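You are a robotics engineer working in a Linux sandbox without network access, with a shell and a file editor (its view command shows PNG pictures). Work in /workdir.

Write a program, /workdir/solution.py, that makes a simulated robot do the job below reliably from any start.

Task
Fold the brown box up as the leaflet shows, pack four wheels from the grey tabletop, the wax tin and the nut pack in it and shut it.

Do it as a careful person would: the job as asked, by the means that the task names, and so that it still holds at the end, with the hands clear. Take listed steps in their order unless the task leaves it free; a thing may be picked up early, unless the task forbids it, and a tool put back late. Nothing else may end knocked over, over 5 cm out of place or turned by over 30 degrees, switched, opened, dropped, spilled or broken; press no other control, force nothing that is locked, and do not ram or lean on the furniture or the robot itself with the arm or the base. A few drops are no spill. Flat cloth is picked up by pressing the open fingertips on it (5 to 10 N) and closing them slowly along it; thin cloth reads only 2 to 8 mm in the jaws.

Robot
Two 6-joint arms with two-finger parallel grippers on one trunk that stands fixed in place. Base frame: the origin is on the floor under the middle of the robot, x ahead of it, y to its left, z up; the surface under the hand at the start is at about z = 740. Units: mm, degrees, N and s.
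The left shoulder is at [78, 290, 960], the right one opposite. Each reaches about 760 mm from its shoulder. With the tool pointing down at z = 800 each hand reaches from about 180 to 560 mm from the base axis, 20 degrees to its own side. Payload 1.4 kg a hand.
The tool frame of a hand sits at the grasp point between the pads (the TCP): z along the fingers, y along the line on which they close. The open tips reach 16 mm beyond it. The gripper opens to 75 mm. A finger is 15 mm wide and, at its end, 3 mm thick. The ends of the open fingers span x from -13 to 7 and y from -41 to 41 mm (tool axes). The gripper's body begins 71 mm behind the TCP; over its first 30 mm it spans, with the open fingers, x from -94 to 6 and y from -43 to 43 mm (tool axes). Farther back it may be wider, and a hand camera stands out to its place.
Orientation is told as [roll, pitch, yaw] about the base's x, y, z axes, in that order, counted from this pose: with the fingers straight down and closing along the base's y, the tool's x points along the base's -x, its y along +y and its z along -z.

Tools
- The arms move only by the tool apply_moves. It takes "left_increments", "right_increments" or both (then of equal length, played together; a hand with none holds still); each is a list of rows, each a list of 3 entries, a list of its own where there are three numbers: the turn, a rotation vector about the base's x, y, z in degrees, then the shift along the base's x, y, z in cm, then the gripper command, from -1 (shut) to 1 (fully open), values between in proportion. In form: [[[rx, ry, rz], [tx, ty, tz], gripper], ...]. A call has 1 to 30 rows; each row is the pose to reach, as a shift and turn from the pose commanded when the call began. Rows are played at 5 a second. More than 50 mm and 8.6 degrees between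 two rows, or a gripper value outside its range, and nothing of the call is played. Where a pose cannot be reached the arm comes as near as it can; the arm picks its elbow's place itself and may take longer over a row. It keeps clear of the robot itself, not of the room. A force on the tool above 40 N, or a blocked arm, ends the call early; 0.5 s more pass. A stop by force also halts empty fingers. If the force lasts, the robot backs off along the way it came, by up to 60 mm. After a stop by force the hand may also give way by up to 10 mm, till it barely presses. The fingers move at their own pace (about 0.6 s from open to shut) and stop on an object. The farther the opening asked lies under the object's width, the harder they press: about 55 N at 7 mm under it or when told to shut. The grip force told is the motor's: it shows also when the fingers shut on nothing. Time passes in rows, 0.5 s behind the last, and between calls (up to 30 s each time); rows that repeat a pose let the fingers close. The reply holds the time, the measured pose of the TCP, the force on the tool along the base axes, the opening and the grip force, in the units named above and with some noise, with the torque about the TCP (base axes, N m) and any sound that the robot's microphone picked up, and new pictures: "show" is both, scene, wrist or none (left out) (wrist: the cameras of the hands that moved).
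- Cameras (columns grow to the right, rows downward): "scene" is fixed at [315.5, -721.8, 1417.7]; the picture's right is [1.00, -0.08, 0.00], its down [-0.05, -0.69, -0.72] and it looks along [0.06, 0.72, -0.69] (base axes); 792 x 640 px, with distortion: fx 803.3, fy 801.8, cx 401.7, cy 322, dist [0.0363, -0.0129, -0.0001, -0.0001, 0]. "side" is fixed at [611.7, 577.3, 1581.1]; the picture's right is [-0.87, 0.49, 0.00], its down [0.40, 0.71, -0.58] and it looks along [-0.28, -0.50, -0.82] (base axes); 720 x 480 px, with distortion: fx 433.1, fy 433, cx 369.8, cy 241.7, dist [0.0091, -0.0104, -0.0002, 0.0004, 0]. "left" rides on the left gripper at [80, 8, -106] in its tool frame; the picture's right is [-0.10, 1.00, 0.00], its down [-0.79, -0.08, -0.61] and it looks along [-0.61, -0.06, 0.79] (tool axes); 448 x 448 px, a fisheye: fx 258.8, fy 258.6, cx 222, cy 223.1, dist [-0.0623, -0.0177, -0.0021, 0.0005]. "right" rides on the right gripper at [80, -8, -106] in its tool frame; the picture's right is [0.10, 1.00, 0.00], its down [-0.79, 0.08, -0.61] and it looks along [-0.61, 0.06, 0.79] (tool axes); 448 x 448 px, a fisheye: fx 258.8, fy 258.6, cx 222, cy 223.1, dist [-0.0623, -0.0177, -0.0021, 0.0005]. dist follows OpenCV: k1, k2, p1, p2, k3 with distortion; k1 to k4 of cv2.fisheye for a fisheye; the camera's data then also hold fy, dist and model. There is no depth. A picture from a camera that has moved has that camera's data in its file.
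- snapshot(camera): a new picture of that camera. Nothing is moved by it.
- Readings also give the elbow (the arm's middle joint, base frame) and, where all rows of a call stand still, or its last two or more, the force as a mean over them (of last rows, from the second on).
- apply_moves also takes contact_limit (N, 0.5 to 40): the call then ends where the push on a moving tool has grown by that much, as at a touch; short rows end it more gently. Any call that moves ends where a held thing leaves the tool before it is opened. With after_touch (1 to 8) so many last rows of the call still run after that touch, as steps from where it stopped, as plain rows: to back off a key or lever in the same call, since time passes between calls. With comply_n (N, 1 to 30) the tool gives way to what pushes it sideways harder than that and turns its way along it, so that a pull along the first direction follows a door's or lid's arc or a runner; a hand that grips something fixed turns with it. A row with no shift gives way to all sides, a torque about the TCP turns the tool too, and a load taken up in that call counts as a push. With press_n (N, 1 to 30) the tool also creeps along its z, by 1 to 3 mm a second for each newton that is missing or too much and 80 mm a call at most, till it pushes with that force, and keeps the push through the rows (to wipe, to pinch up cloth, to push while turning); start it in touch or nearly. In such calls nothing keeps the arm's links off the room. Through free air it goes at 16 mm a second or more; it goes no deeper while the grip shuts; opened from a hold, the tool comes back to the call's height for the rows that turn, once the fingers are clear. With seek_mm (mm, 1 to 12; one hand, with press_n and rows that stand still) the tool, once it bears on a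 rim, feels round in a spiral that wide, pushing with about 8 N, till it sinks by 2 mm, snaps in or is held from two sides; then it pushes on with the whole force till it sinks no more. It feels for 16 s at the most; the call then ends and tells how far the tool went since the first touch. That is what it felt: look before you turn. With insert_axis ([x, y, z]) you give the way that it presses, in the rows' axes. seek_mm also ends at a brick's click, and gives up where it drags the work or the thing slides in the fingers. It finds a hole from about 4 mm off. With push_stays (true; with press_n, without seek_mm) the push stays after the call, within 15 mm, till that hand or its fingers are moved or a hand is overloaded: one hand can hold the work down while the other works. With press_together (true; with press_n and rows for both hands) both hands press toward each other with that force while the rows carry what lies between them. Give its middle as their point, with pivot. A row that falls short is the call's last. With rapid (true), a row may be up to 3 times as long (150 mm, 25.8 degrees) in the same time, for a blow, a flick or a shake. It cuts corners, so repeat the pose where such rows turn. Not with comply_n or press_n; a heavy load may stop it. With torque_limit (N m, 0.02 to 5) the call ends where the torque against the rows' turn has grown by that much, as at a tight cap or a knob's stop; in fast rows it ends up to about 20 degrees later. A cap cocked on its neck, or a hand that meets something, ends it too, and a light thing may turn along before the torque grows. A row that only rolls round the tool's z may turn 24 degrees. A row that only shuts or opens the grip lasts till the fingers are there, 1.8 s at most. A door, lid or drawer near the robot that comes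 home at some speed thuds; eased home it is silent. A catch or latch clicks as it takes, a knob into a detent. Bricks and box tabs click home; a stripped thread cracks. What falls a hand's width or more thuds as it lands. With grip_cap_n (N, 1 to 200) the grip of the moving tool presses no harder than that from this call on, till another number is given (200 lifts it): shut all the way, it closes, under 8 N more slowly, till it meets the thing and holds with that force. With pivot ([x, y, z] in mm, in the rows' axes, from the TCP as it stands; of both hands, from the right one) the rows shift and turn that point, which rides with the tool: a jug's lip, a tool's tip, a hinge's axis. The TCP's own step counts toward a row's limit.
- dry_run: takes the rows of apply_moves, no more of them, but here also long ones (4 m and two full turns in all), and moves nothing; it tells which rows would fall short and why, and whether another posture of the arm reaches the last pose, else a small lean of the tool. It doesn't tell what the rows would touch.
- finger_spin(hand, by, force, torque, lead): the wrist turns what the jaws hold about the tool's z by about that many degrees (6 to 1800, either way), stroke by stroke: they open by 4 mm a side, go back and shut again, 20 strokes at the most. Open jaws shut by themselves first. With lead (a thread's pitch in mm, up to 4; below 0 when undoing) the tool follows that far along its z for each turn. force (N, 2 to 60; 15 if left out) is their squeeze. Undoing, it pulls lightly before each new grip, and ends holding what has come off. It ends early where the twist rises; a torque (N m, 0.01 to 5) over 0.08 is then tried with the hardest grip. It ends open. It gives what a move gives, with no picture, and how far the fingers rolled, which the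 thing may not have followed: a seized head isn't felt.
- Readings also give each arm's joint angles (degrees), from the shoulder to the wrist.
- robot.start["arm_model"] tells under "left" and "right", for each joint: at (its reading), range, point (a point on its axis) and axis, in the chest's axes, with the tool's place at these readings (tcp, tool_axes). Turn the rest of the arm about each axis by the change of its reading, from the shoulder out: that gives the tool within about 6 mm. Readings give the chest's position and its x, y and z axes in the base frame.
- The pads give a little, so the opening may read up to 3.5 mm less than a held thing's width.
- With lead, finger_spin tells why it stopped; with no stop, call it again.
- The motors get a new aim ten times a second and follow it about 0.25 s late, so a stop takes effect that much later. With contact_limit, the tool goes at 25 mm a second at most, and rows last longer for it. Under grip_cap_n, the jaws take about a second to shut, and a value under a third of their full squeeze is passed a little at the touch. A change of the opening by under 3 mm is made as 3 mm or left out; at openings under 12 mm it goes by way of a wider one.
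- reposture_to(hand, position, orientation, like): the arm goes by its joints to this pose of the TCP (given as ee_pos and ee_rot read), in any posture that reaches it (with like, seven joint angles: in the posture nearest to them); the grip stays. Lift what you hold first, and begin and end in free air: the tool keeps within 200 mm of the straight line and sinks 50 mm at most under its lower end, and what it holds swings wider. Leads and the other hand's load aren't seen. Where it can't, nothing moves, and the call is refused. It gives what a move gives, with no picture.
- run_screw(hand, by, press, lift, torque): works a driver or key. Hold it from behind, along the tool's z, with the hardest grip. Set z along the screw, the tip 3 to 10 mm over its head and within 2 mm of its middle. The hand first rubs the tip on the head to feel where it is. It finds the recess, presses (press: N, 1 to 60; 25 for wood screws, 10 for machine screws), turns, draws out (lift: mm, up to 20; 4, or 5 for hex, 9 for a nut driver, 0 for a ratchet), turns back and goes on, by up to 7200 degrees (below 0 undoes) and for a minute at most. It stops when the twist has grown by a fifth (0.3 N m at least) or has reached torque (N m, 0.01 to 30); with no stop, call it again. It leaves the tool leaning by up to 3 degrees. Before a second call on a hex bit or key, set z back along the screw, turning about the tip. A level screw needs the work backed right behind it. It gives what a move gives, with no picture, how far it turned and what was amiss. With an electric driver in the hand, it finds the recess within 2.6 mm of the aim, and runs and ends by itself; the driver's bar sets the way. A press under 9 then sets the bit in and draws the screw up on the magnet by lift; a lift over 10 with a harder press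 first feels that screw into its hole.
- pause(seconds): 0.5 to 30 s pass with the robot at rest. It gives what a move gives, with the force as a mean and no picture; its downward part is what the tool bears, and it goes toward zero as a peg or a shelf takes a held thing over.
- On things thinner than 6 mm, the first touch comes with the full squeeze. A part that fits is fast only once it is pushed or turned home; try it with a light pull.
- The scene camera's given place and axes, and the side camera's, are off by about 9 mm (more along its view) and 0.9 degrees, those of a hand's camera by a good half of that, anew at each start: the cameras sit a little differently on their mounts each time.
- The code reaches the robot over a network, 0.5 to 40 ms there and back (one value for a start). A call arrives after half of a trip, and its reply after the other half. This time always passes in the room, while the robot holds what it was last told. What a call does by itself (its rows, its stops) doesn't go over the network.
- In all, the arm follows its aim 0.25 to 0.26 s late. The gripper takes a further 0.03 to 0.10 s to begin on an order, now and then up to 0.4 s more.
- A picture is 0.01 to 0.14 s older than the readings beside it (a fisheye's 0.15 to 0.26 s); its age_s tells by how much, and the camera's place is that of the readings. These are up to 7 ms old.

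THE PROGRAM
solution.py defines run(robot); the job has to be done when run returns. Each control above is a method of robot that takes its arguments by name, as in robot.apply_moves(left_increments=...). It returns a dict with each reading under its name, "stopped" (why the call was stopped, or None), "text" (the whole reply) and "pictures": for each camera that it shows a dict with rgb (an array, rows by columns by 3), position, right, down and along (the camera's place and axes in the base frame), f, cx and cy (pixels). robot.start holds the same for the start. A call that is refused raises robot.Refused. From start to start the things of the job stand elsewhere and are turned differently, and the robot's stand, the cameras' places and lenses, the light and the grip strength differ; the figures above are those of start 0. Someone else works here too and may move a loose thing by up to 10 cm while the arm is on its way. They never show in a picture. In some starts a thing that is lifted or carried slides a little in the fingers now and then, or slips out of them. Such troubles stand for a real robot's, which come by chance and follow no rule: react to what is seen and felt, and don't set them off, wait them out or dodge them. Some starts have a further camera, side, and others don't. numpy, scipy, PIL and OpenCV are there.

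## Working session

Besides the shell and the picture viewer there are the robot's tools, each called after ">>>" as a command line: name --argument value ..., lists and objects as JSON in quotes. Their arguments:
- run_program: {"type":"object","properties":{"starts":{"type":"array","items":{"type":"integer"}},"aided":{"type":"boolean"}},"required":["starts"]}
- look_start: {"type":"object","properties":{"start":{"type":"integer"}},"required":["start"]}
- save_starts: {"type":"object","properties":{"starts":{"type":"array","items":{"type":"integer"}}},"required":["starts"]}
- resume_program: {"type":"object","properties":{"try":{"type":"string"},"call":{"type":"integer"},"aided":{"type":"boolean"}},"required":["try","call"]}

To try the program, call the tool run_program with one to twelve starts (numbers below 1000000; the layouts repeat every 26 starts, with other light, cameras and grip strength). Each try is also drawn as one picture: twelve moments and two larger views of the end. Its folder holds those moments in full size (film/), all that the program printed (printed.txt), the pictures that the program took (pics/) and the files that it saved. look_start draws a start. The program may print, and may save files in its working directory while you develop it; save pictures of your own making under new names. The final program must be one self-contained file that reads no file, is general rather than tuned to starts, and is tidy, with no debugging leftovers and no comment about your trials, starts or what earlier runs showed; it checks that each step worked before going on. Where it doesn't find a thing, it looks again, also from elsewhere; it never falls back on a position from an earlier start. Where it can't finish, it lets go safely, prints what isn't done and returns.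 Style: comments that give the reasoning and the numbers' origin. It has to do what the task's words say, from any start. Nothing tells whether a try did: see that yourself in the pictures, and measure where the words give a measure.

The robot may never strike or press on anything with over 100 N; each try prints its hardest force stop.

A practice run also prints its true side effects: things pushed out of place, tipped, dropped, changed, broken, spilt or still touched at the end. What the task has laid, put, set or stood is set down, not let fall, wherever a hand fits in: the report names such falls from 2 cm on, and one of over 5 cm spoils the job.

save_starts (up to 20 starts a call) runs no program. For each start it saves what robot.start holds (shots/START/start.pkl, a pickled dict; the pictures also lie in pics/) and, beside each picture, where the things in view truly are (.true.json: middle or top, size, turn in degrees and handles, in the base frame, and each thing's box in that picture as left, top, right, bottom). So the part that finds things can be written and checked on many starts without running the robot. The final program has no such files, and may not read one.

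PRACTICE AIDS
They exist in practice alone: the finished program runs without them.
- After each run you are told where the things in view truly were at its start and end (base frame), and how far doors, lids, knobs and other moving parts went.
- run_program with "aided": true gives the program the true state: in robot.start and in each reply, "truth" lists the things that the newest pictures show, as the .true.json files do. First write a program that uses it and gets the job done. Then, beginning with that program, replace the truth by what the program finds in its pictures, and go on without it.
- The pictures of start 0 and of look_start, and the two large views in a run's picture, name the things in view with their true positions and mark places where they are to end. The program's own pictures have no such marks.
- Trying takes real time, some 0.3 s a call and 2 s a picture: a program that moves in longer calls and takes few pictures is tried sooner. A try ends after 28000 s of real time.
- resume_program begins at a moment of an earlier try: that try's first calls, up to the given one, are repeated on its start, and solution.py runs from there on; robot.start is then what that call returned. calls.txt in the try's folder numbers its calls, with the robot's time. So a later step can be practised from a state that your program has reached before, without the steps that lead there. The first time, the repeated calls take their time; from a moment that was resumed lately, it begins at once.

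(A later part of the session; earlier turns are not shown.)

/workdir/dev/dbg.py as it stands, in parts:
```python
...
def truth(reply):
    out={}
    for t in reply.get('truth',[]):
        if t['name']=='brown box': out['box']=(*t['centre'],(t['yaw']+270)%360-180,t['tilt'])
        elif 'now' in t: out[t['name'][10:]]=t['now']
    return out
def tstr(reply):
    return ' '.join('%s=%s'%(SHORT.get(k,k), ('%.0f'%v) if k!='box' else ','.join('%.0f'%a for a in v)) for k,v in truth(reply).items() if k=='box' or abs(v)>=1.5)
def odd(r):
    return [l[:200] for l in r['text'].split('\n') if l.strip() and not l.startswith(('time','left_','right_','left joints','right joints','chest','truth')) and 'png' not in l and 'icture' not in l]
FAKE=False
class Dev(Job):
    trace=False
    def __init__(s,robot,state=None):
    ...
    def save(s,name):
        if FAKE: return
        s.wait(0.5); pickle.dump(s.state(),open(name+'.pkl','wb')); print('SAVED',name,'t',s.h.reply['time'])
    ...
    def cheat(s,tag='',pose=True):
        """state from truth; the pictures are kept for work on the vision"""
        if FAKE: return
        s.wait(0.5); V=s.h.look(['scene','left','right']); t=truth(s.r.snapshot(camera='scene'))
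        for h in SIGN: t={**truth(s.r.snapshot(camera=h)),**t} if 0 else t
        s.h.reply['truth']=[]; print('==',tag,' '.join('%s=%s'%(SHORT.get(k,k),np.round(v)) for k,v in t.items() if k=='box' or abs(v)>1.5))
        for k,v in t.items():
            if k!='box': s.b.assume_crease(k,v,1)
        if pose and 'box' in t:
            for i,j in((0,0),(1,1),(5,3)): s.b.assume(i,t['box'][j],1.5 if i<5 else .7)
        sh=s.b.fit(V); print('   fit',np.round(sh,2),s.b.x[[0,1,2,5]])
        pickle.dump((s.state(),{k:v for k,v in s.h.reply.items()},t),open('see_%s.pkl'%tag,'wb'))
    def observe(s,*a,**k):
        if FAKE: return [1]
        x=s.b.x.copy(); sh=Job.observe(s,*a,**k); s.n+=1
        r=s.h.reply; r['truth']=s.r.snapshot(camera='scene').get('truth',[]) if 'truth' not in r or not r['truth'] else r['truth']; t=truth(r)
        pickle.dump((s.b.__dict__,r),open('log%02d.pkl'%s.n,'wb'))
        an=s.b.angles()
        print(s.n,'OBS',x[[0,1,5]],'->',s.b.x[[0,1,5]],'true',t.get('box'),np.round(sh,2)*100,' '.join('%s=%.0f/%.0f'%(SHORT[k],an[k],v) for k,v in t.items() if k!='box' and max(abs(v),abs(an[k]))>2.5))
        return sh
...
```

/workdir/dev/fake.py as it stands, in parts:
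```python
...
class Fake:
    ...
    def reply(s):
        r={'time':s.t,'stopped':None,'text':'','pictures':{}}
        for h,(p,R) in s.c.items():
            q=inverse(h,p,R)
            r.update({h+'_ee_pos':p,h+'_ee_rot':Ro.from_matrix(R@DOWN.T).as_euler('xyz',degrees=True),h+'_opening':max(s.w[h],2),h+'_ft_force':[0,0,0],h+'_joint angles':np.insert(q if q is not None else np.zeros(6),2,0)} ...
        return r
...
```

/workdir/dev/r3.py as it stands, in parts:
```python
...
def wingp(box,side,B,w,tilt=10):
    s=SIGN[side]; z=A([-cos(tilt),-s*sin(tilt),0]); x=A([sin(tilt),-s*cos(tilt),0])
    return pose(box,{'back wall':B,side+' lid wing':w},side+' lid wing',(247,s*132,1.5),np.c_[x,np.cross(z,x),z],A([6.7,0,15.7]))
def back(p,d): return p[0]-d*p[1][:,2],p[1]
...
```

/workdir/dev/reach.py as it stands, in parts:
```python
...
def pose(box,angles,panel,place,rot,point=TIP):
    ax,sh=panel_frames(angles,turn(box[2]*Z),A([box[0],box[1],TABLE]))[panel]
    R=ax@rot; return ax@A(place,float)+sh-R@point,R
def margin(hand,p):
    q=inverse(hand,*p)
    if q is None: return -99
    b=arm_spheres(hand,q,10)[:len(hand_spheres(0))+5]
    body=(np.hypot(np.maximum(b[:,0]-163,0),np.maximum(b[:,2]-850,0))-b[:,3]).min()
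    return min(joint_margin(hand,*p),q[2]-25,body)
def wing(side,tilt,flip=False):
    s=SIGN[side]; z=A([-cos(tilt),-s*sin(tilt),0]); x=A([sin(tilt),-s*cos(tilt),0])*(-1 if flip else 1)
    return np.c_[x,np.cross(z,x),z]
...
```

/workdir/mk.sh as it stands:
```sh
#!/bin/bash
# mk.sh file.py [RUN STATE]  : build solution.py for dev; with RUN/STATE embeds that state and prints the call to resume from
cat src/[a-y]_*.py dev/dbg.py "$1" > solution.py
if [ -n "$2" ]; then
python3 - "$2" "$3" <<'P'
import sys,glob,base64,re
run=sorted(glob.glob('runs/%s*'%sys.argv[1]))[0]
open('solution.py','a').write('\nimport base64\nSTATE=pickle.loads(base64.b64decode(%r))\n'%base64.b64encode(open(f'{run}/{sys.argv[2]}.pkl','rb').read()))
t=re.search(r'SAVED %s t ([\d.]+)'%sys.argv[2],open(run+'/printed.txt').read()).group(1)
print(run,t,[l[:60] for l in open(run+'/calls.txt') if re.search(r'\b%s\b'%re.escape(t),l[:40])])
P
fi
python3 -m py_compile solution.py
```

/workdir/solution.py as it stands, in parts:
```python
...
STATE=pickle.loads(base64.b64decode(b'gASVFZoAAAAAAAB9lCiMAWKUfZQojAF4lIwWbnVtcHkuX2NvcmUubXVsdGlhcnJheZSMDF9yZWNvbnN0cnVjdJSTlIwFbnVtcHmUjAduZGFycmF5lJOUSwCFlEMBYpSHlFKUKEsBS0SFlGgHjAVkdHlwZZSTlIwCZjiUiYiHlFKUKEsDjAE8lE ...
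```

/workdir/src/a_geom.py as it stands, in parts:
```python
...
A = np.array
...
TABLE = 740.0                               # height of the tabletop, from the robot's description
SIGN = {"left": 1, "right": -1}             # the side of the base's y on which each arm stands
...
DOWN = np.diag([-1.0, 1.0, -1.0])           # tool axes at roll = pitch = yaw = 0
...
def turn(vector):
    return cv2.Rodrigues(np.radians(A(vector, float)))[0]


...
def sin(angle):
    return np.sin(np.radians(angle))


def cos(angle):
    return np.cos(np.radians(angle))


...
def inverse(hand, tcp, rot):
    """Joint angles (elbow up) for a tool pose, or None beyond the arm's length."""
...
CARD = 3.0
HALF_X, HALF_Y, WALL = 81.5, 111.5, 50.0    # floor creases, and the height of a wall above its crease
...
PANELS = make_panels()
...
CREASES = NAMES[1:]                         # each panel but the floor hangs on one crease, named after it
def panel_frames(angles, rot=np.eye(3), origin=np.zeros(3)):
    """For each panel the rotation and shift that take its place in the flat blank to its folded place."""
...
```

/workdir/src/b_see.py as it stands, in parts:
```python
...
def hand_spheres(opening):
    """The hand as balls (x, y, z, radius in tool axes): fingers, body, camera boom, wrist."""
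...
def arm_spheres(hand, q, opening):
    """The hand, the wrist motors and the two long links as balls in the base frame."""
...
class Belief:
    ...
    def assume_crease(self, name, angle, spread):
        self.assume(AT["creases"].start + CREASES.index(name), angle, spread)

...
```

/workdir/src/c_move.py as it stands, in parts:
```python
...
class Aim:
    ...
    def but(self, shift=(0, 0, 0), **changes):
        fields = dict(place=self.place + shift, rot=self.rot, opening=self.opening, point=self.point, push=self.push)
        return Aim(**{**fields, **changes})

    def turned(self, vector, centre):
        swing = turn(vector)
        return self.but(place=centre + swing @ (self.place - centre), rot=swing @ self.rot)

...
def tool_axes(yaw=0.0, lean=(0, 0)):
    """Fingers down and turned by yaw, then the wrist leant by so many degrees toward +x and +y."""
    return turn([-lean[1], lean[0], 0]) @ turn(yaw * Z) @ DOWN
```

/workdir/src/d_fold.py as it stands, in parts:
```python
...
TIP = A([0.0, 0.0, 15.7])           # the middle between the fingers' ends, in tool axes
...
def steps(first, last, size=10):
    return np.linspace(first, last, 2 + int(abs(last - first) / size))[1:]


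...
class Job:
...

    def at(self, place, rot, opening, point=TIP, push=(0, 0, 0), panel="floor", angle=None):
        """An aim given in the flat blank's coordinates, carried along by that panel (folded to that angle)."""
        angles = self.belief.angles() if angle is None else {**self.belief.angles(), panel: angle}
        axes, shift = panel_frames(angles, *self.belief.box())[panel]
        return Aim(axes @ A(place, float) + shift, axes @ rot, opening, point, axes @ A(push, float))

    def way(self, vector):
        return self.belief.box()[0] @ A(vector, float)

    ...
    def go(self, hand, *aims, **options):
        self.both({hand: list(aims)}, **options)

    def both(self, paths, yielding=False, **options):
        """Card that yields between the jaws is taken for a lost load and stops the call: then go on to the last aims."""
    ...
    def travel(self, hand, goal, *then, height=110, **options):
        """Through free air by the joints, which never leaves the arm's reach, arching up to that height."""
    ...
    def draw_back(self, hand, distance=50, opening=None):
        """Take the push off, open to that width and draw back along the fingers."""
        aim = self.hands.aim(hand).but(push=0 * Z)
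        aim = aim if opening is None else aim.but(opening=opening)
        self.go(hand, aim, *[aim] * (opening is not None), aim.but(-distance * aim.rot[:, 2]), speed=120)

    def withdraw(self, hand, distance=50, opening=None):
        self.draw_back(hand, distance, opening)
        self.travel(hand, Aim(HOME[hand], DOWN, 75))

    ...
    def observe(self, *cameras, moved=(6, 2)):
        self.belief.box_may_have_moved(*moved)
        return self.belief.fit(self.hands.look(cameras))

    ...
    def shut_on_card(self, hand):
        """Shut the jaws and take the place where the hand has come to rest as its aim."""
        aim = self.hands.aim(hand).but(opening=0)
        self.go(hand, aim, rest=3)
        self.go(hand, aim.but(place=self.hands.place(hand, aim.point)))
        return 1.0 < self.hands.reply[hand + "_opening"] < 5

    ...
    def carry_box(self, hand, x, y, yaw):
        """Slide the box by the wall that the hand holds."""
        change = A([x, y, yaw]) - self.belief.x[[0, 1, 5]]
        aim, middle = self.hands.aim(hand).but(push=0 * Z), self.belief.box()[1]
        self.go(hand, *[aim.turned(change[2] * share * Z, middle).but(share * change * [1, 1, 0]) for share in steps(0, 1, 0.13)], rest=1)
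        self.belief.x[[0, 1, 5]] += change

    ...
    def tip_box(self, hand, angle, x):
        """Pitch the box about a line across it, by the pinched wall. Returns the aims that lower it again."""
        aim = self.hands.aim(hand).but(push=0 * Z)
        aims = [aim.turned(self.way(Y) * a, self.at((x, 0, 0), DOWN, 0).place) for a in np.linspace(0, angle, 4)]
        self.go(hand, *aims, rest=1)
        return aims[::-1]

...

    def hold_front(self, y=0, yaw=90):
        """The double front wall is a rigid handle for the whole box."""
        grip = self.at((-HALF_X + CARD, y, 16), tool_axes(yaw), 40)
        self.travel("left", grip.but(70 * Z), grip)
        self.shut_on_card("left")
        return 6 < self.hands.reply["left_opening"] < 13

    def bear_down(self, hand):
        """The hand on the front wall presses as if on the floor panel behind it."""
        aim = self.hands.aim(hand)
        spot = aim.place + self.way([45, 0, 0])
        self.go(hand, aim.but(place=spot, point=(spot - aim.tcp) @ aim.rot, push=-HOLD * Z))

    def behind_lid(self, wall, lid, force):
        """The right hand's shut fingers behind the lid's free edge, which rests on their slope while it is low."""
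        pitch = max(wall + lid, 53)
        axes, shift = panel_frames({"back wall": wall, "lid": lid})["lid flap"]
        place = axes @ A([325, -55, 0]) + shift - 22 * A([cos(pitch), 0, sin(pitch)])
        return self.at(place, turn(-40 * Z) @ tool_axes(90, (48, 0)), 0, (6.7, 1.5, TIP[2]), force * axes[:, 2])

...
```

```bash
cd /workdir && python3 - <<'P'
s=open('src/d_fold.py').read()
a=s.index('    def behind_lid'); 
s=s[:a]+'''    def flap_pinch(self, opening, wall, flap, tilt=20, push=(0, 0, 0)):
        """The right hand's fingers astride the flap's free edge; the push is given in the lid's axes."""
        along, across = A([-cos(tilt), sin(tilt), 0]), A([-sin(tilt), -cos(tilt), 0])
        folds = {"back wall": wall, "lid flap": flap}
        aim = self.at((303, -10, CARD / 2), np.c_[across, np.cross(along, across), along], opening, panel="lid flap", folds=folds)
        return aim.but(push=self.way(turn(-wall * Y) @ A(push, float)))

    def raise_lid(self):
        """Tipping the box lifts the lid's end to where it can be pinched. A pull along the lid keeps its
        own crease straight, so that only the back wall's folds."""
        lower = self.tip_box("left", -21, -HALF_X)
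        edge = self.at((-HALF_X, 0, 0), DOWN, 0).place
        first = self.flap_pinch(75, -3, 12).turned(self.way(Y) * -21, edge)
        self.travel("right", first.but(-60 * first.rot[:, 2]), first, height=200)
        self.shut_on_card("right")
        self.both({"left": lower[1:], "right": [self.flap_pinch(0, wall, 12).turned(self.way(Y) * (wall - 21), edge) for wall in (7, 14, 21)]})
        self.bear_down("left")
        self.go("right", *[self.flap_pinch(0, wall, 18 - wall / 3, push=(4, 0, 1.8)) for wall in steps(21, 91)], speed=100, rest=25, yielding=True)
        self.go("right", *[self.flap_pinch(0, wall, 0) for wall in steps(91, 52)], speed=100, yielding=True)
        self.draw_back("right", 50, 40)
        self.belief.assume_crease("back wall", 52, 5)
        self.belief.assume_crease("lid", 3, 3)

    def fold_wing(self, side):
        s, name, tilt = SIGN[side], side + " lid wing", 10
        along, across = A([-cos(tilt), -s * sin(tilt), 0]), A([sin(tilt), -s * cos(tilt), 0])

        def pinch(angle, opening):
            return self.at((247, s * 132, CARD / 2), np.c_[across, np.cross(along, across), along], opening, (6.7, 0, TIP[2]), panel=name, angle=angle)

        first = pinch(12, 60)
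        self.travel("right", first.but(-100 * first.rot[:, 2]), first, height=280)
        self.go("right", pinch(12, 0), rest=3)
        self.go("right", *[pinch(angle, 0) for angle in steps(12, 157)], rest=40, yielding=True)
        self.go("right", *[pinch(angle, 0) for angle in steps(157, 88)], yielding=True)
        self.draw_back("right", 100, 30)
        self.belief.assume_crease(name, 88, 4)

    def fold_flap(self, most=125):
        wall = self.belief.angles()["back wall"]
        first = self.flap_pinch(50, wall, 5, 40)
        self.travel("right", first.but(-60 * first.rot[:, 2]), first, height=280)
        self.go("right", first.but(opening=0), rest=3)
        self.go("right", *[self.flap_pinch(0, max(wall - angle / 3, 32), angle, 40) for angle in steps(5, most)], rest=20, yielding=True)
        self.go("right", *[self.flap_pinch(0, wall, 0.56 * most, 40)], yielding=True)
        self.draw_back("right", 60, 30)
        self.belief.assume_crease("lid flap", 0.55 * most, 5)
'''
s=s.replace('''panel="floor", angle=None):
        """An aim given in the flat blank's coordinates, carried along by that panel (folded to that angle)."""
        angles = self.belief.angles() if angle is None else {**self.belief.angles(), panel: angle}
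''','''panel="floor", angle=None, folds=()):
        """An aim given in the flat blank's coordinates, carried along by that panel (folded to that angle)."""
        angles = {**self.belief.angles(), **dict(folds), **({} if angle is None else {panel: angle})}
''')
open('src/d_fold.py','w').write(s)
d=open('dev/dbg.py').read()
d=d.replace('''        elif 'now' in t: out[t['name'][10:]]=t['now']
''','''        elif 'now' in t: out[t['name'][10:]]=t['now']
    T={t['name'][10:]:t for t in reply.get('truth',[])}
    if 'box' in out and not out['box'][4] and 'back wall' not in out:
        Q=turn(out['box'][3]*Z); o=A(out['box'][:3]); loc=lambda p:(A(p)-o)@Q-[81.5,0,.5]
        if 'lid' in T: p=loc(T['lid']['pivot']); out['back wall']=np.degrees(np.arctan2(p[2],p[0]))
        elif 'lid flap' in T:
            p=loc(T['lid flap']['pivot']); r=np.hypot(p[0],p[2]); L=np.arccos(np.clip((r*r-49.8**2-153.7**2)/(2*49.8*153.7),-1,1))
            out['~pitch']=np.degrees(np.arctan2(p[2],p[0])); out['~L']=np.degrees(L)
''').replace("SHORT[k],an[k],v) for k,v in t.items() if k!='box' and","SHORT[k],an[k],v) for k,v in t.items() if k in an and").replace("if k!='box': s.b.assume_crease(k,v,1)","if k in CREASES: s.b.assume_crease(k,v,1)")
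d=d.replace("for k,v in truth(reply).items() if k=='box' or abs(v)>=1.5)","for k,v in truth(reply).items() if k=='box' or abs(v)>=1.5 and not(k in QUIET and abs(v-90)<8))").replace("FAKE=False","FAKE=False; QUIET=()")
open('dev/dbg.py','w').write(d)
P
cat > dev/e9.py <<'E'
QUIET=('right side','left side','right front ear','left front ear','front wall','wall top','inner wall','right back ear','left back ear')
def run(robot):
    d=Dev(robot,STATE); d.trace=0
    d.hold_front(25,-90); d.carry_box('left',350,15,-50); d.draw_back('left',70,35); d.observe('scene')
    d.hold_front(); d.carry_box('left',365,25,-80); d.observe('scene'); d.save('held'); d.trace=2
    d.raise_lid(); d.withdraw('right',0); d.observe('scene'); d.save('lid')
    d.carry_box('left',385,0,-128); d.observe('scene'); d.bear_down('left'); d.save('turned')
    d.fold_wing('left'); d.fold_wing('right'); d.withdraw('right',0); d.observe('scene'); d.save('wings')
    d.carry_box('left',380,0,-75); d.observe('scene'); d.bear_down('left')
    d.fold_flap(); d.withdraw('right',0); d.observe('scene'); d.save('flap')
E
./mk.sh dev/e9.py 047 backears && python3 dev/fake.py
```

```text
runs/047_start24 404.5 ['230 404.5 s pause\n']
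bear_down:1029 ['left'] {'easel': 8}
fold_wing:1062 ['right'] {'body': 7}
fake done, t=145
```

>>> resume_program --try "runs/047_start24" --call 230 --aided true

```text
start 24: the program crashed; ended at 499 s after 36 calls; force stops 0; side effects: tyre box front is still touched; tyre box inner is still touched; tyre box right dust is still touched; picture: runs/048_start24/film.png
truly, at the start (base frame, mm): brown box middle [340.0, -43.0, 742.0], turned -83.0 degrees; wheel middle [318.0, 181.0, 754.0], turned -80.0 degrees; brown box inside top [341.0, -42.0, 743.0], turned -83.0 degrees; wheel middle [361.0, 320.0, 754.0], turned -74.0 degrees; wheel middle [463.0, 341.0, 754.0], turned -44.0 degrees; wheel middle [414.0, 187.0, 754.0], turned -52.0 degrees; wax tin middle [570.0, -275.0, 753.0], turned -9.0 degrees; nut pack middle [399.0, -339.0, 751.0], turned -177.0 degrees; brown box front wall middle [234.0, -56.0, 741.0], turned to 0.0 degrees (shut 90.0, open 0.0); brown box wall top middle [206.0, -59.0, 741.0], turned to 0.0 degrees (shut 90.0, open 0.0); brown box inner wall middle [179.0, -62.0, 741.0], turned to 0.0 degrees (shut 90.0, open 0.0); brown box right front ear middle [250.0, -191.0, 742.0], turned to 0.0 degrees (shut 90.0, open 0.0); brown box right side middle [356.0, -178.0, 742.0], turned to -0.0 degrees (shut 90.0, open 0.0); brown box left front ear middle [216.0, 79.0, 742.0], turned to 0.0 degrees (shut 90.0, open 0.0); brown box left side middle [323.0, 93.0, 742.0], turned to -0.0 degrees (shut 90.0, open 0.0); brown box back wall middle [445.0, -29.0, 742.0], turned to -0.0 degrees (shut 90.0, open 0.0)
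truly, at the end (base frame, mm): brown box middle [404.0, -10.0, 741.0], turned 149.0 degrees; wheel middle [318.0, 182.0, 754.0], turned -80.0 degrees; brown box inside top [403.0, -12.0, 743.0], turned 149.0 degrees; wheel middle [361.0, 320.0, 754.0], turned -74.0 degrees; wheel middle [463.0, 341.0, 754.0], turned -44.0 degrees; wheel middle [414.0, 187.0, 754.0], turned -52.0 degrees; wax tin middle [475.0, -386.0, 753.0], turned 87.0 degrees; nut pack middle [399.0, -339.0, 751.0], turned -177.0 degrees; brown box inner wall middle [442.0, 54.0, 767.0], turned to 96.3 degrees (shut 90.0, open 0.0); brown box front wall middle [445.0, 60.0, 766.0], turned to 90.5 degrees (shut 90.0, open 0.0); brown box wall top middle [444.0, 57.0, 791.0], turned to 84.4 degrees (shut 90.0, open 0.0); brown box lid flap middle [268.0, -238.0, 866.0], turned to -8.1 degrees (shut 90.0, open 0.0); brown box right side middle [308.0, 47.0, 766.0], turned to 89.0 degrees (shut 90.0, open 0.0); brown box left side middle [500.0, -67.0, 766.0], turned to 89.0 degrees (shut 90.0, open 0.0); brown box left lid wing middle [406.0, -217.0, 830.0], turned to 88.4 degrees (shut 90.0, open 0.0); brown box right back ear middle [293.0, -31.0, 766.0], turned to 97.6 degrees (shut 90.0, open 0.0)
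truly, parts that move: brown box front wall turns from 90 (shut) to 0 (open) degrees: 0 at the start, 0 to 90.5 on the way, 90.5 at the end; brown box wall top turns from 90 (shut) to 0 (open) degrees: 0 at the start, 0 to 85.9 on the way, 84.4 at the end; brown box inner wall turns from 90 (shut) to 0 (open) degrees: 0 at the start, 0 to 98.8 on the way, 96.3 at the end; brown box right front ear turns from 90 (shut) to 0 (open) degrees: 0 at the start, 0 to 89.9 on the way, 89.9 at the end; brown box right side turns from 90 (shut) to 0 (open) degrees: -0 at the start, -0 to 89 on the way, 89 at the end; brown box left front ear turns from 90 (shut) to 0 (open) degrees: 0 at the start, 0 to 89.9 on the way, 89.9 at the end; brown box left side turns from 90 (shut) to 0 (open) degrees: -0 at the start, -0 to 89 on the way, 89 at the end; brown box back wall turns from 90 (shut) to 0 (open) degrees: -0 at the start, -0.3 to 0.2 on the way, 0.2 at the end
-9.2 -120.6] true (404.0, -10.0, 743.0, -120.0, 1) [58.] F=90/90 I=99/97 T=80/83 sR=87/89 sL=86/89 beR=87/98 beL=85/92
17 bear_d:1029 l 12,-15,13 d -0,20,-5 F 2,-3,15 w9 box=404,-10,741,-120,0 ~pitch=34 ~L=14
SAVED turned t 471.8
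18 fold_w:1062 r 212,131,103 d 1,2,-4 F 1,-0,1 w60 box=404,-10,741,-121,0 B=34
19 fold_w:1063 r 212,131,103 d -1,1,-3 F 1,-1,1 w2 box=404,-10,741,-121,0 wL=12 L=2 B=34
20 fold_w:1064 r 210,84,107 d -1,-1,-3 F -1,-3,3 w2 box=404,-10,741,-121,0 wL=155 fl=-19 B=34
21 fold_w:1065 r 201,108,119 d -2,1,-2 F 1,-4,1 w2 box=404,-10,741,-121,0 wL=88 fl=-8 L=2 B=32
22 fold_w:1066 r 271,108,191 d 2,2,-3 F -1,-1,-1 w30 box=404,-10,741,-121,0 fl=-8 wL=88 ~pitch=35 ~L=15
23 fold_w:1062 r 238,-137,123 d 34,247,65 F -1,-1,-1 w30 box=404,-10,741,-121,0 fl=-8 wL=88 ~pitch=35 ~L=15
Traceback (most recent call last):
  File "solution.py", line 1173, in run
    d.fold_wing('left'); d.fold_wing('right'); d.withdraw('right',0); d.observe('scene'); d.save('wings')
                         ~~~~~~~~~~~^^^^^^^^^
  File "solution.py", line 1062, in fold_wing
    self.travel("right", first.but(-100 * first.rot[:, 2]), first, height=280)
    ~~~~~~~~~~~^^^^^^^^^^^^^^^^^^^^^^^^^^^^^^^^^^^^^^^^^^^^^^^^^^^^^^^^^^^^^^^
  File "solution.py", line 783, in travel
    self.go(hand, *route, goal, *then, speed=200, **options)
    ~~~~~~~^^^^^^^^^^^^^^^^^^^^^^^^^^^^^^^^^^^^^^^^^^^^^^^^^
  File "solution.py", line 757, in go
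    self.both({hand: list(aims)}, **options)
    ~~~~~~~~~^^^^^^^^^^^^^^^^^^^^^^^^^^^^^^^
  File "solution.py", line 1132, in both
    if err: raise err
            ^^^^^^^^^
  File "solution.py", line 1121, in both
    try: Job.both(s,paths,**kw)
         ~~~~~~~~^^^^^^^^^^^^^^
  File "solution.py", line 762, in both
    if self.hands.move(paths, **options):
       ~~~~~~~~~~~~~~~^^^^^^^^^^^^^^^^^^
  File "solution.py", line 650, in move
    rows[hand].append((*self.arms[hand].command_for(aim), aim.opening))
                        ~~~~~~~~~~~~~~~~~~~~~~~~~~~^^^^^
  File "solution.py", line 618, in command_for
    joints = self.joints_for(aim)
  File "solution.py", line 608, in joints_for
    raise Unfinished(f"the {self.hand} hand does not reach {aim.tcp.round()}")
<run_path>.Unfinished: the right hand does not reach [ 168. -129.  852.]
```

```bash
cd /workdir && head -24 runs/048_start24/printed.txt | cut -c1-200; python3 dev/ov.py 048 right 130 5 6 7 9 10 11 19 20
```

```text
1 OBS [350.  15. -50.] -> [344.7  17.7 -49.4] true (345.0, 17.0, 741.0, -49.0, 0) [92.] T=80/83 I=99/96 F=90/89 feL=90/90 sL=87/89 sR=88/89 beL=87/92 beR=85/98
2 OBS [365.  25. -80.] -> [363.9  22.8 -79.6] true (364.0, 22.0, 742.0, -79.0, 0) [99.] I=99/98 F=90/90 T=80/83 feL=90/90 sR=87/89 sL=87/89 beR=86/98 beL=86/92
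SAVED held t 434.0
3 tip_bo:922 l -85,1,13 d 1,1,1 F 1,2,0 w8 box=362,30,769,-79,20
4 raise_:1044 r 279,-10,132 d 2,-0,-6 F 4,3,-1 w75 box=362,30,769,-79,20
5 raise_:1045 r 279,-10,132 d 0,-1,-3 F 1,1,-0 w2 box=363,30,769,-79,20 I=98 fl=13
6 raise_:1045 r 279,-11,128 d 1,-0,-1 F -2,-1,2 w2 box=362,30,769,-79,20 I=98 fl=13
7 raise_:1046 l -80,1,13 d 2,-0,-1 F -4,-3,1 w8 box=365,24,741,-79,0 fl=11 L=11 B=11
8 bear_d:1029 l -35,1,13 d -0,1,-3 F -0,0,18 w8 box=365,24,742,-79,0 fl=11 L=11 B=10
9 raise_:1048 r 81,-10,223 d -0,-1,4 F 3,-3,-1 w2 box=364,24,742,-79,0 fl=-11 L=7 B=84
10 raise_:1049 r 218,-10,176 d 4,2,-2 F 0,1,3 w2 box=365,24,741,-79,0 fl=3 L=3 B=48
11 raise_:1050 r 247,-27,213 d 3,-0,-4 F -1,1,-2 w40 box=365,24,741,-79,0 ~pitch=36 ~L=18
12 withdr:792 r 247,-27,213 d 3,0,-4 F -0,1,-1 w40 box=365,24,741,-79,0 ~pitch=36 ~L=18
13 withdr:793 r 383,-145,221 d 3,1,-3 F 1,4,1 w75 box=365,24,741,-79,0
14 OBS [363.9  22.8 -79.6] -> [364.8  23.4 -79.4] true (365.0, 24.0, 741.0, -79.0, 0) [69.] I=99/97 F=90/90 T=80/84 feR=90/90 feL=90/90 sR=87/89 sL=87/89 beR=87/98
SAVED lid t 464.9
15 carry_:887 l 4,41,13 d 11,10,2 F -1,-2,1 w9 box=404,-10,743,-120,1
16 OBS [ 385.    0. -128.] -> [ 402.4   -9.2 -120.6] true (404.0, -10.0, 743.0, -120.0, 1) [58.] F=90/90 I=99/97 T=80/83 sR=87/89 sL=86/89 beR=87/98 beL=85/92
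17 bear_d:1029 l 12,-15,13 d -0,20,-5 F 2,-3,15 w9 box=404,-10,741,-120,0 ~pitch=34 ~L=14
SAVED turned t 471.8
18 fold_w:1062 r 212,131,103 d 1,2,-4 F 1,-0,1 w60 box=404,-10,741,-121,0 B=34
19 fold_w:1063 r 212,131,103 d -1,1,-3 F 1,-1,1 w2 box=404,-10,741,-121,0 wL=12 L=2 B=34
20 fold_w:1064 r 210,84,107 d -1,-1,-3 F -1,-3,3 w2 box=404,-10,741,-121,0 wL=155 fl=-19 B=34
21 fold_w:1065 r 201,108,119 d -2,1,-2 F 1,-4,1 w2 box=404,-10,741,-121,0 wL=88 fl=-8 L=2 B=32
```

View /workdir/dev/v.png

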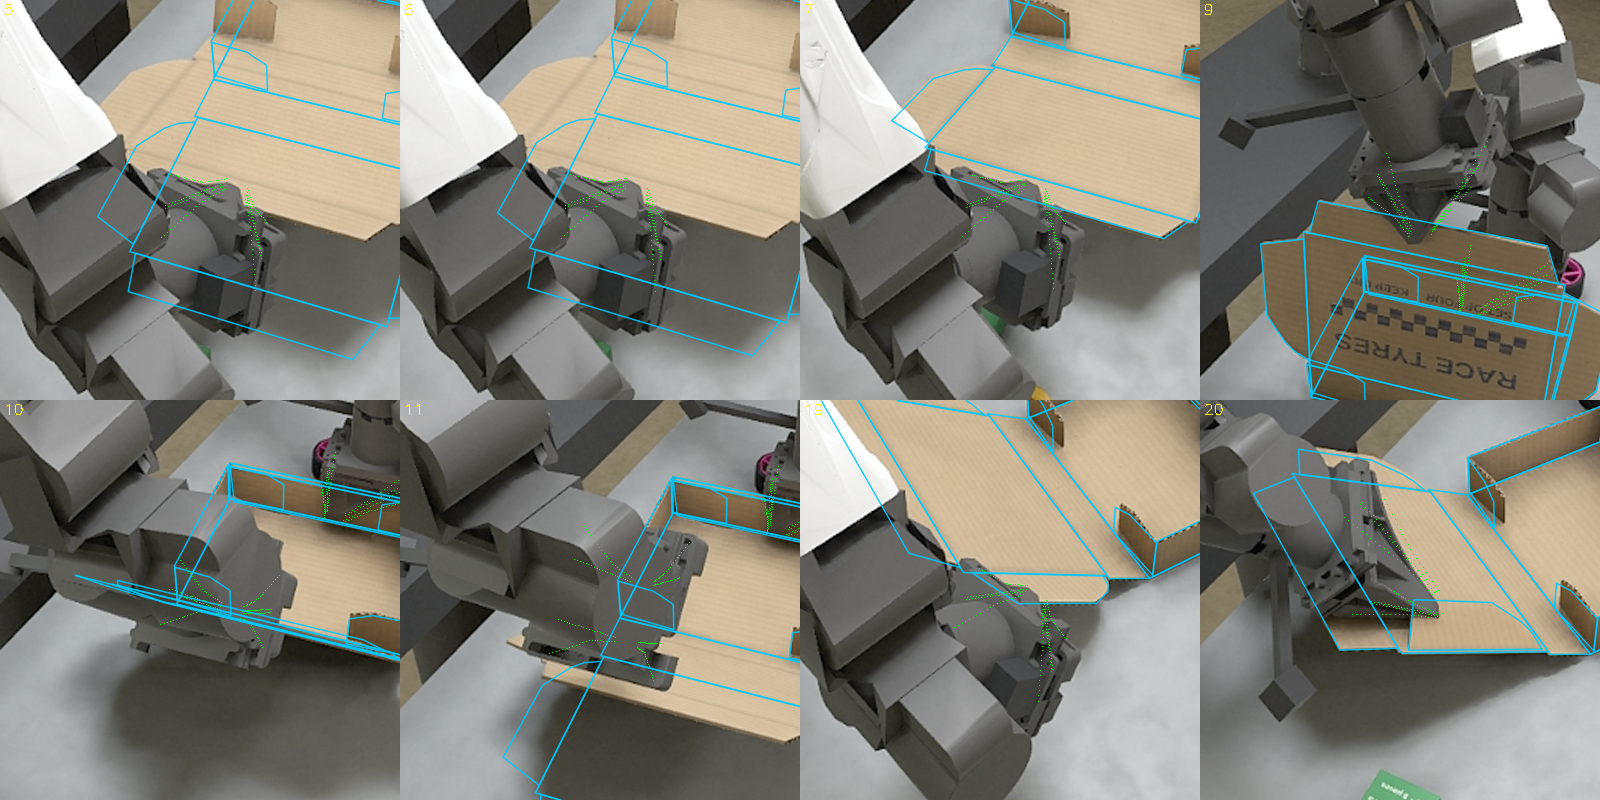

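```bash
cd /workdir
cat > dev/r4.py <<'E'
from r3 import *
from scipy.spatial.distance import cdist
def hold(box,y=0): return pose(box,{},'floor',(-78.5,y,16),tool_axes(90))
def minx(box,ang):
    fr=panel_frames(ang,turn(box[2]*Z),A([box[0],box[1],TABLE]))
    return min((np.c_[p.corners,np.zeros(len(p.corners))]@fr[n][0].T+fr[n][1])[:,0].min() for n,p in PANELS.items() if 'lid' in n)
if __name__=='__main__':
 for box in itertools.product((385,410,430),(-10,20),(-100,-108,-116,-124)):
    ws=[(round(min(margin('right',back(wingp(box,side,B,w),d)) for B in (33,42) for w in (15,90) for d in (0,100))),round(min(margin('right',wingp(box,side,55,w)) for w in(20,60,90,120,160)))) for side in SIGN]
    l=hold(box); print(box,'wings L,R',ws,'left',round(margin('left',l)),'minx',round(minx(box,{'back wall':33})),round(minx(box,{'back wall':33,'right lid wing':88})))
E
cd dev && time python3 r4.py
```

```text
(385, -10, -100) wings L,R [(-99, -15), (-43, 15)] left 38 minx 198 234
(385, -10, -108) wings L,R [(-2, -4), (-43, 17)] left 36 minx 172 204
(385, -10, -116) wings L,R [(12, 8), (-10, 22)] left 33 minx 149 177
(385, -10, -124) wings L,R [(23, 21), (-8, 29)] left 31 minx 131 149
(385, 20, -100) wings L,R [(-99, -9), (-61, 18)] left 41 minx 198 234
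(385, 20, -108) wings L,R [(5, 2), (-18, 20)] left 39 minx 172 204
(385, 20, -116) wings L,R [(20, 14), (-8, 27)] left 37 minx 149 177
(385, 20, -124) wings L,R [(29, 27), (-8, 29)] left 34 minx 131 149
(410, -10, -100) wings L,R [(-99, -99), (-47, 14)] left 34 minx 223 259
(410, -10, -108) wings L,R [(-7, -5), (-32, 18)] left 31 minx 197 229
(410, -10, -116) wings L,R [(11, 6), (-11, 22)] left 28 minx 174 202
(410, -10, -124) wings L,R [(24, 18), (-8, 30)] left 24 minx 156 174
(410, 20, -100) wings L,R [(-99, -99), (-46, 20)] left 37 minx 223 259
(410, 20, -108) wings L,R [(2, 1), (-13, 22)] left 35 minx 197 229
(410, 20, -116) wings L,R [(18, 12), (-10, 27)] left 32 minx 174 202
(410, 20, -124) wings L,R [(30, 24), (-8, 35)] left 29 minx 156 174
(430, -10, -100) wings L,R [(-99, -99), (-57, 9)] left 30 minx 243 279
(430, -10, -108) wings L,R [(-14, -6), (-22, 19)] left 26 minx 217 249
(430, -10, -116) wings L,R [(10, 5), (-12, 23)] left 20 minx 194 222
(430, -10, -124) wings L,R [(23, 17), (-7, 30)] left 10 minx 176 194
(430, 20, -100) wings L,R [(-99, -99), (-40, 17)] left 33 minx 243 279
(430, 20, -108) wings L,R [(-4, 0), (-56, 23)] left 30 minx 217 249
(430, 20, -116) wings L,R [(16, 11), (-10, 28)] left 27 minx 194 222
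(430, 20, -124) wings L,R [(29, 22), (-7, 36)] left 23 minx 176 194
real	0m0.841s
user	0m0.974s
sys	0m0.042s
```

```bash
cd /workdir && python3 - <<'P'
s=open('src/d_fold.py').read()
a=s.index('    def fold_wing'); b=s.index('    def fold_flap')
s=s[:a]+'''    def fold_wing(self, side):
        """The fingers come along the crease from the lid's free end, so that a roll of the wrist folds the wing."""
        s, name, tilt = SIGN[side], side + " lid wing", 10
        along, across = A([-cos(tilt), -s * sin(tilt), 0]), A([sin(tilt), -s * cos(tilt), 0])

        def pinch(angle, opening, folds={"back wall": 55}):
            return self.at((247, s * 132, CARD / 2), np.c_[across, np.cross(along, across), along], opening, (6.7, 0, TIP[2]),
                           panel=name, angle=angle, folds=folds)

        first = pinch(10, 60, {}).but(rot=pinch(10, 60, {"back wall": 47, "lid": 0}).rot)
        self.travel("right", first.but(-95 * first.rot[:, 2]), first, height=280)
        self.go("right", first.but(opening=0), rest=3)
        self.go("right", *[pinch(angle, 0) for angle in steps(12, 160)], rest=40, yielding=True)
        self.go("right", *[pinch(angle, 0) for angle in steps(160, 90)], yielding=True)
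        self.draw_back("right", 70, 30)
        self.belief.assume_crease(name, 90, 4)

'''+s[b:]
open('src/d_fold.py','w').write(s)
P
cat > dev/e9.py <<'E'
QUIET=('right side','left side','right front ear','left front ear','front wall','wall top','inner wall','right back ear','left back ear')
def run(robot):
    d=Dev(robot,STATE); d.trace=2
    d.carry_box('left',375,0,-90); d.carry_box('left',425,0,-120); d.observe('scene'); d.bear_down('left'); d.save('turned')
    d.fold_wing('right'); d.fold_wing('left'); d.withdraw('right',0); d.observe('scene'); d.save('wings')
    d.carry_box('left',385,-10,-95);d.carry_box('left',375,0,-75); d.observe('scene'); d.bear_down('left')
    d.fold_flap(); d.withdraw('right',0); d.observe('scene'); d.save('flap')
E
./mk.sh dev/e9.py 048 lid && python3 dev/fake.py
```

```text
runs/048_start24 464.9 ['256 464.9 s pause\n']
carry_box:887 ['left'] {'easel': -8}
bear_down:1029 ['left'] {'table': 5, 'easel': -20}
fold_wing:1064 ['right'] {'joint': 3, 'body': -11}
fold_wing:1065 ['right'] {'joint': 3, 'body': -8}
carry_box:887 ['left'] {'easel': -20}
fake done, t=98
```

```bash
cd /workdir/dev && cat > r5.py <<'E'
from r4 import *
def body(hand,p):
    q=inverse(hand,*p); b=arm_spheres(hand,q,10)[:len(hand_spheres(0))+5]
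    v=np.hypot(np.maximum(b[:,0]-163,0),np.maximum(b[:,2]-850,0))-b[:,3]; return round(v.min()),v.argmin()
for box in ((425,0,-120),(425,0,-112),(425,0,-104),(400,0,-104),(425,0,-128)):
  for Bo in (47,57):
   for w in (10,-10):
    R=wingp(box,'right',Bo,w)[1]; p0=wingp(box,'right',35,0); tip=p0[0]+p0[1]@A([6.7,0,15.7]); p=(tip-R@A([6.7,0,15.7]),R)
    print(box,Bo,w,[(inverse('right',*back(p,d)),body('right',back(p,d))) for d in (0,95)])
E
python3 r5.py
```

```text
(425, 0, -120) 47 10 [(array([ 81., -30., 173.,   1., 113., -63.]), (-4, np.int64(11))), (array([107., -55., 159.,  53., 126., -37.]), (51, np.int64(2)))]
(425, 0, -120) 47 -10 [(array([ 85., -32., 179.,  -6., 117., -80.]), (-11, np.int64(21))), (array([122., -56., 164.,  58., 134., -39.]), (43, np.int64(2)))]
(425, 0, -120) 57 10 [(array([ 78., -24., 164.,  13., 109., -64.]), (-3, np.int64(11))), (array([ 93., -44., 151.,  52., 115., -49.]), (60, np.int64(73)))]
(425, 0, -120) 57 -10 [(array([ 81., -28., 170.,   8., 111., -82.]), (-8, np.int64(16))), (array([103., -51., 157.,  55., 121., -60.]), (55, np.int64(2)))]
(425, 0, -112) 47 10 [(array([ 59., -53., 178.,  13.,  94., -86.]), (-1, np.int64(16))), (array([ 73., -85., 162.,  62., 103., -76.]), (51, np.int64(2)))]
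(425, 0, -112) 47 -10 [(array([  57.,  -70.,  185.,   20.,   92., -108.]), (-11, np.int64(21))), (array([ 93., -98., 165.,  75., 117., -80.]), (44, np.int64(2)))]
(425, 0, -112) 57 10 [(array([ 61., -39., 170.,  17.,  96., -86.]), (2, np.int64(16))), (array([ 70., -64., 155.,  57., 101., -78.]), (60, np.int64(73)))]
(425, 0, -112) 57 -10 [(array([  60.,  -49.,  177.,   17.,   95., -107.]), (-6, np.int64(21))), (array([ 72., -77., 160.,  63., 102., -97.]), (56, np.int64(2)))]
(425, 0, -104) 47 10 [(array([  25.,  -53.,  177.,   19.,   67., -119.]), (5, np.int64(21))), (array([ -20.,  -60.,  159.,   73.,   48., -169.]), (60, np.int64(73)))]
(425, 0, -104) 47 -10 [(array([  13.,  -54.,  182.,   19.,   57., -149.]), (-10, np.int64(26))), (array([-44., -44., 162.,  78.,  47., 138.]), (52, np.int64(16)))]
(425, 0, -104) 57 10 [(array([  36.,  -44.,  171.,   22.,   78., -114.]), (9, np.int64(21))), (array([  18.,  -64.,  155.,   63.,   70., -131.]), (60, np.int64(73)))]
(425, 0, -104) 57 -10 [(array([  26.,  -50.,  176.,   23.,   71., -142.]), (-1, np.int64(21))), (array([  -9.,  -63.,  158.,   70.,   57., -178.]), (60, np.int64(73)))]
(400, 0, -104) 47 10 [(array([  34.,  -72.,  179.,   34.,   72., -112.]), (-2, np.int64(16))), (array([-35., -61., 159.,  89.,  48., 170.]), (52, np.int64(2)))]
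(400, 0, -104) 47 -10 [(array([  19.,  -83.,  183.,   44.,   61., -143.]), (-11, np.int64(21))), (array([-66., -41., 163.,  90.,  56., 112.]), (44, np.int64(2)))]
(400, 0, -104) 57 10 [(array([  45.,  -55.,  173.,   30.,   83., -106.]), (1, np.int64(16))), (array([  29.,  -72.,  155.,   68.,   75., -120.]), (60, np.int64(73)))]
(400, 0, -104) 57 -10 [(array([  35.,  -67.,  178.,   36.,   76., -134.]), (-6, np.int64(21))), (array([-18., -69., 157.,  82.,  55., 172.]), (56, np.int64(2)))]
(425, 0, -128) 47 10 [(array([ 90., -12., 162.,   1., 122., -46.]), (-6, np.int64(9))), (array([111., -30., 151.,  44., 130., -23.]), (51, np.int64(2)))]
(425, 0, -128) 47 -10 [(array([ 95.,  -9., 167.,  -7., 127., -63.]), (-11, np.int64(21))), (array([120., -29., 156.,  44., 135., -32.]), (43, np.int64(2)))]
(425, 0, -128) 57 10 [(array([ 86.,  -9., 154.,  14., 115., -48.]), (-6, np.int64(11))), (array([100., -25., 143.,  48., 120., -33.]), (60, np.int64(73)))]
(425, 0, -128) 57 -10 [(array([ 90., -11., 160.,   8., 119., -65.]), (-8, np.int64(16))), (array([108., -28., 149.,  48., 124., -45.]), (55, np.int64(2)))]
```

```bash
cd /workdir/dev && cat > r5.py <<'E'
from r4 import *
def first(box,side,B,Bo,w=10):
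    R=wingp(box,side,Bo,w)[1]; p0=wingp(box,side,B,0); tip=p0[0]+p0[1]@A([6.7,0,15.7]); return (tip-R@A([6.7,0,15.7]),R)
res=[]
for box in itertools.product((430,450,470,490),(-40,-15),(-116,-122,-128,-134,-140)):
    ws=[(round(min(margin('right',back(first(box,side,B,52),d)) for B in (33,42) for d in (0,95))),round(min(margin('right',back(wingp(box,side,55,w),d)) for w,d in((12,0),(60,0),(90,0),(90,70),(120,0),(160,0))))) for side in SIGN]
    l=hold(box,-60); g=round(min(gap(l,wingp(box,s,55,w)) for s in SIGN for w in (20,90,160)))
    m=round(margin('left',l)); print(box,'wings L,R',ws,'left',m,'gap',g,'minx',round(minx(box,{'back wall':33})),'*' if min(m,*ws[0],*ws[1])>9 else '')
E
python3 r5.py
```

```text
Traceback (most recent call last):
  File "/workdir/dev/r5.py", line 7, in <module>
    l=hold(box,-60); g=round(min(gap(l,wingp(box,s,55,w)) for s in SIGN for w in (20,90,160)))
                             ~~~^^^^^^^^^^^^^^^^^^^^^^^^^^^^^^^^^^^^^^^^^^^^^^^^^^^^^^^^^^^^^
  File "/workdir/dev/r5.py", line 7, in <genexpr>
    l=hold(box,-60); g=round(min(gap(l,wingp(box,s,55,w)) for s in SIGN for w in (20,90,160)))
                                 ^^^
NameError: name 'gap' is not defined. Did you mean: 'map'?
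```

```bash
cd /workdir/dev && cat >> r3.py <<'E'
from scipy.spatial.distance import cdist
def gap(l,r,wl=10,wr=30):
    ql,qr=inverse('left',*l),inverse('right',*r)
    if ql is None or qr is None: return -99
    a,b=arm_spheres('left',ql,wl),arm_spheres('right',qr,wr); return (cdist(a[:,:3],b[:,:3])-a[:,3:]-b[:,3]).min()
E
python3 r5.py
```

```text
(430, -40, -116) wings L,R [(4, 0), (-6, 16)] left 35 gap 137 minx 194 
(430, -40, -122) wings L,R [(14, 8), (-6, 20)] left 33 gap 133 minx 180 
(430, -40, -128) wings L,R [(22, 17), (-6, 26)] left 31 gap 123 minx 169 
(430, -40, -134) wings L,R [(28, 27), (-6, 31)] left 28 gap 109 minx 161 
(430, -40, -140) wings L,R [(33, 28), (-6, 29)] left 26 gap 92 minx 152 
(430, -15, -116) wings L,R [(8, 4), (-6, 19)] left 37 gap 135 minx 194 
(430, -15, -122) wings L,R [(18, 13), (-6, 24)] left 36 gap 129 minx 180 
(430, -15, -128) wings L,R [(26, 22), (-6, 30)] left 34 gap 115 minx 169 
(430, -15, -134) wings L,R [(32, 32), (-6, 32)] left 32 gap 100 minx 161 
(430, -15, -140) wings L,R [(36, 31), (-6, 31)] left 30 gap 82 minx 152 
(450, -40, -116) wings L,R [(0, -1), (-1, 17)] left 31 gap 136 minx 214 
(450, -40, -122) wings L,R [(12, 8), (-2, 21)] left 28 gap 132 minx 200 
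(450, -40, -128) wings L,R [(21, 16), (-6, 26)] left 26 gap 120 minx 189 
(450, -40, -134) wings L,R [(28, 26), (-6, 33)] left 22 gap 104 minx 181 
(450, -40, -140) wings L,R [(34, 31), (-6, 32)] left 15 gap 85 minx 172 
(450, -15, -116) wings L,R [(5, 4), (0, 20)] left 34 gap 134 minx 214 
(450, -15, -122) wings L,R [(16, 12), (-2, 24)] left 32 gap 129 minx 200 
(450, -15, -128) wings L,R [(25, 21), (-6, 31)] left 30 gap 115 minx 189 
(450, -15, -134) wings L,R [(32, 30), (-6, 36)] left 27 gap 100 minx 181 
(450, -15, -140) wings L,R [(37, 34), (-6, 34)] left 25 gap 81 minx 172 
(470, -40, -116) wings L,R [(-7, -1), (0, 19)] left 26 gap 135 minx 234 
(470, -40, -122) wings L,R [(10, 7), (2, 22)] left 22 gap 130 minx 220 
(470, -40, -128) wings L,R [(20, 15), (0, 27)] left 15 gap 114 minx 209 
(470, -40, -134) wings L,R [(28, 25), (0, 34)] left 5 gap 98 minx 201 
(470, -40, -140) wings L,R [(34, 34), (-1, 36)] left -99 gap -99 minx 192 
(470, -15, -116) wings L,R [(0, 3), (2, 22)] left 29 gap 133 minx 234 
(470, -15, -122) wings L,R [(14, 11), (2, 26)] left 27 gap 126 minx 220 
(470, -15, -128) wings L,R [(24, 20), (0, 31)] left 24 gap 110 minx 209 
(470, -15, -134) wings L,R [(32, 29), (0, 39)] left 19 gap 93 minx 201 
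(470, -15, -140) wings L,R [(38, 37), (-1, 38)] left 10 gap 73 minx 192 
(490, -40, -116) wings L,R [(-99, -2), (2, 21)] left 14 gap 134 minx 254 
(490, -40, -122) wings L,R [(6, 6), (4, 23)] left 4 gap 126 minx 240 
(490, -40, -128) wings L,R [(18, 15), (9, 28)] left -99 gap -99 minx 229 
(490, -40, -134) wings L,R [(27, 23), (6, 35)] left -99 gap -99 minx 221 
(490, -40, -140) wings L,R [(35, 33), (4, 39)] left -99 gap -99 minx 212 
(490, -15, -116) wings L,R [(-99, 2), (5, 24)] left 24 gap 133 minx 254 
(490, -15, -122) wings L,R [(11, 10), (8, 27)] left 18 gap 121 minx 240 
(490, -15, -128) wings L,R [(22, 19), (9, 33)] left 9 gap 105 minx 229 
(490, -15, -134) wings L,R [(31, 28), (6, 40)] left -99 gap -99 minx 221 
(490, -15, -140) wings L,R [(38, 36), (4, 40)] left -99 gap -99 minx 212 
```

```bash
cd /workdir && python3 - <<'P'
s=open('src/d_fold.py').read()
s=s.replace('''        first = pinch(10, 60, {}).but(rot=pinch(10, 60, {"back wall": 47, "lid": 0}).rot)
''','''        first = pinch(30, 70, {}).but(rot=pinch(30, 70, {"back wall": 50, "lid": 0}).rot)
''').replace("for angle in steps(12, 160)]","for angle in steps(30, 160)]")
s=s.replace("def hold_front(self, y=0, yaw=90):","def hold_front(self, y=-55, yaw=90):")
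s=s.replace('''        spot = aim.place + self.way([45, 0, 0])
''','''        spot = self.at((-35, -25, 16), DOWN, 0).place
''')
open('src/d_fold.py','w').write(s)
P
cat > dev/e9.py <<'E'
QUIET=('right side','left side','right front ear','left front ear','front wall','wall top','inner wall','right back ear','left back ear')
def run(robot):
    d=Dev(robot,STATE); d.draw_back('left',70,35); d.hold_front(); d.trace=2
    d.carry_box('left',410,-15,-90); d.carry_box('left',455,-15,-126); d.observe('scene'); d.bear_down('left'); d.save('turned')
    d.fold_wing('right'); d.fold_wing('left'); d.withdraw('right',0); d.observe('scene'); d.save('wings')
    d.carry_box('left',385,-15,-75); d.observe('scene'); d.bear_down('left')
    d.fold_flap(); d.withdraw('right',0); d.observe('scene'); d.save('flap')
E
./mk.sh dev/e9.py 048 lid && python3 dev/fake.py
```

```text
runs/048_start24 464.9 ['256 464.9 s pause\n']
carry_box:887 ['left'] {'easel': -6}
bear_down:1029 ['left'] {'table': 3, 'easel': -8}
fold_wing:1064 ['right'] {'body': 1}
carry_box:887 ['left'] {'easel': 0}
fake done, t=102
```

```bash
cd /workdir && sed -i 's/def hold_front(self, y=-55, yaw=90)/def hold_front(self, y=-68, yaw=90)/' src/d_fold.py && sed -i 's/455,-15,-126/455,-20,-126/' dev/e9.py && ./mk.sh dev/e9.py 048 lid && python3 dev/fake.py
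```

```text
runs/048_start24 464.9 ['256 464.9 s pause\n']
carry_box:887 ['left'] {'easel': 4}
bear_down:1029 ['left'] {'table': 4, 'easel': 4}
fold_wing:1064 ['right'] {'body': 1}
fake done, t=102
```

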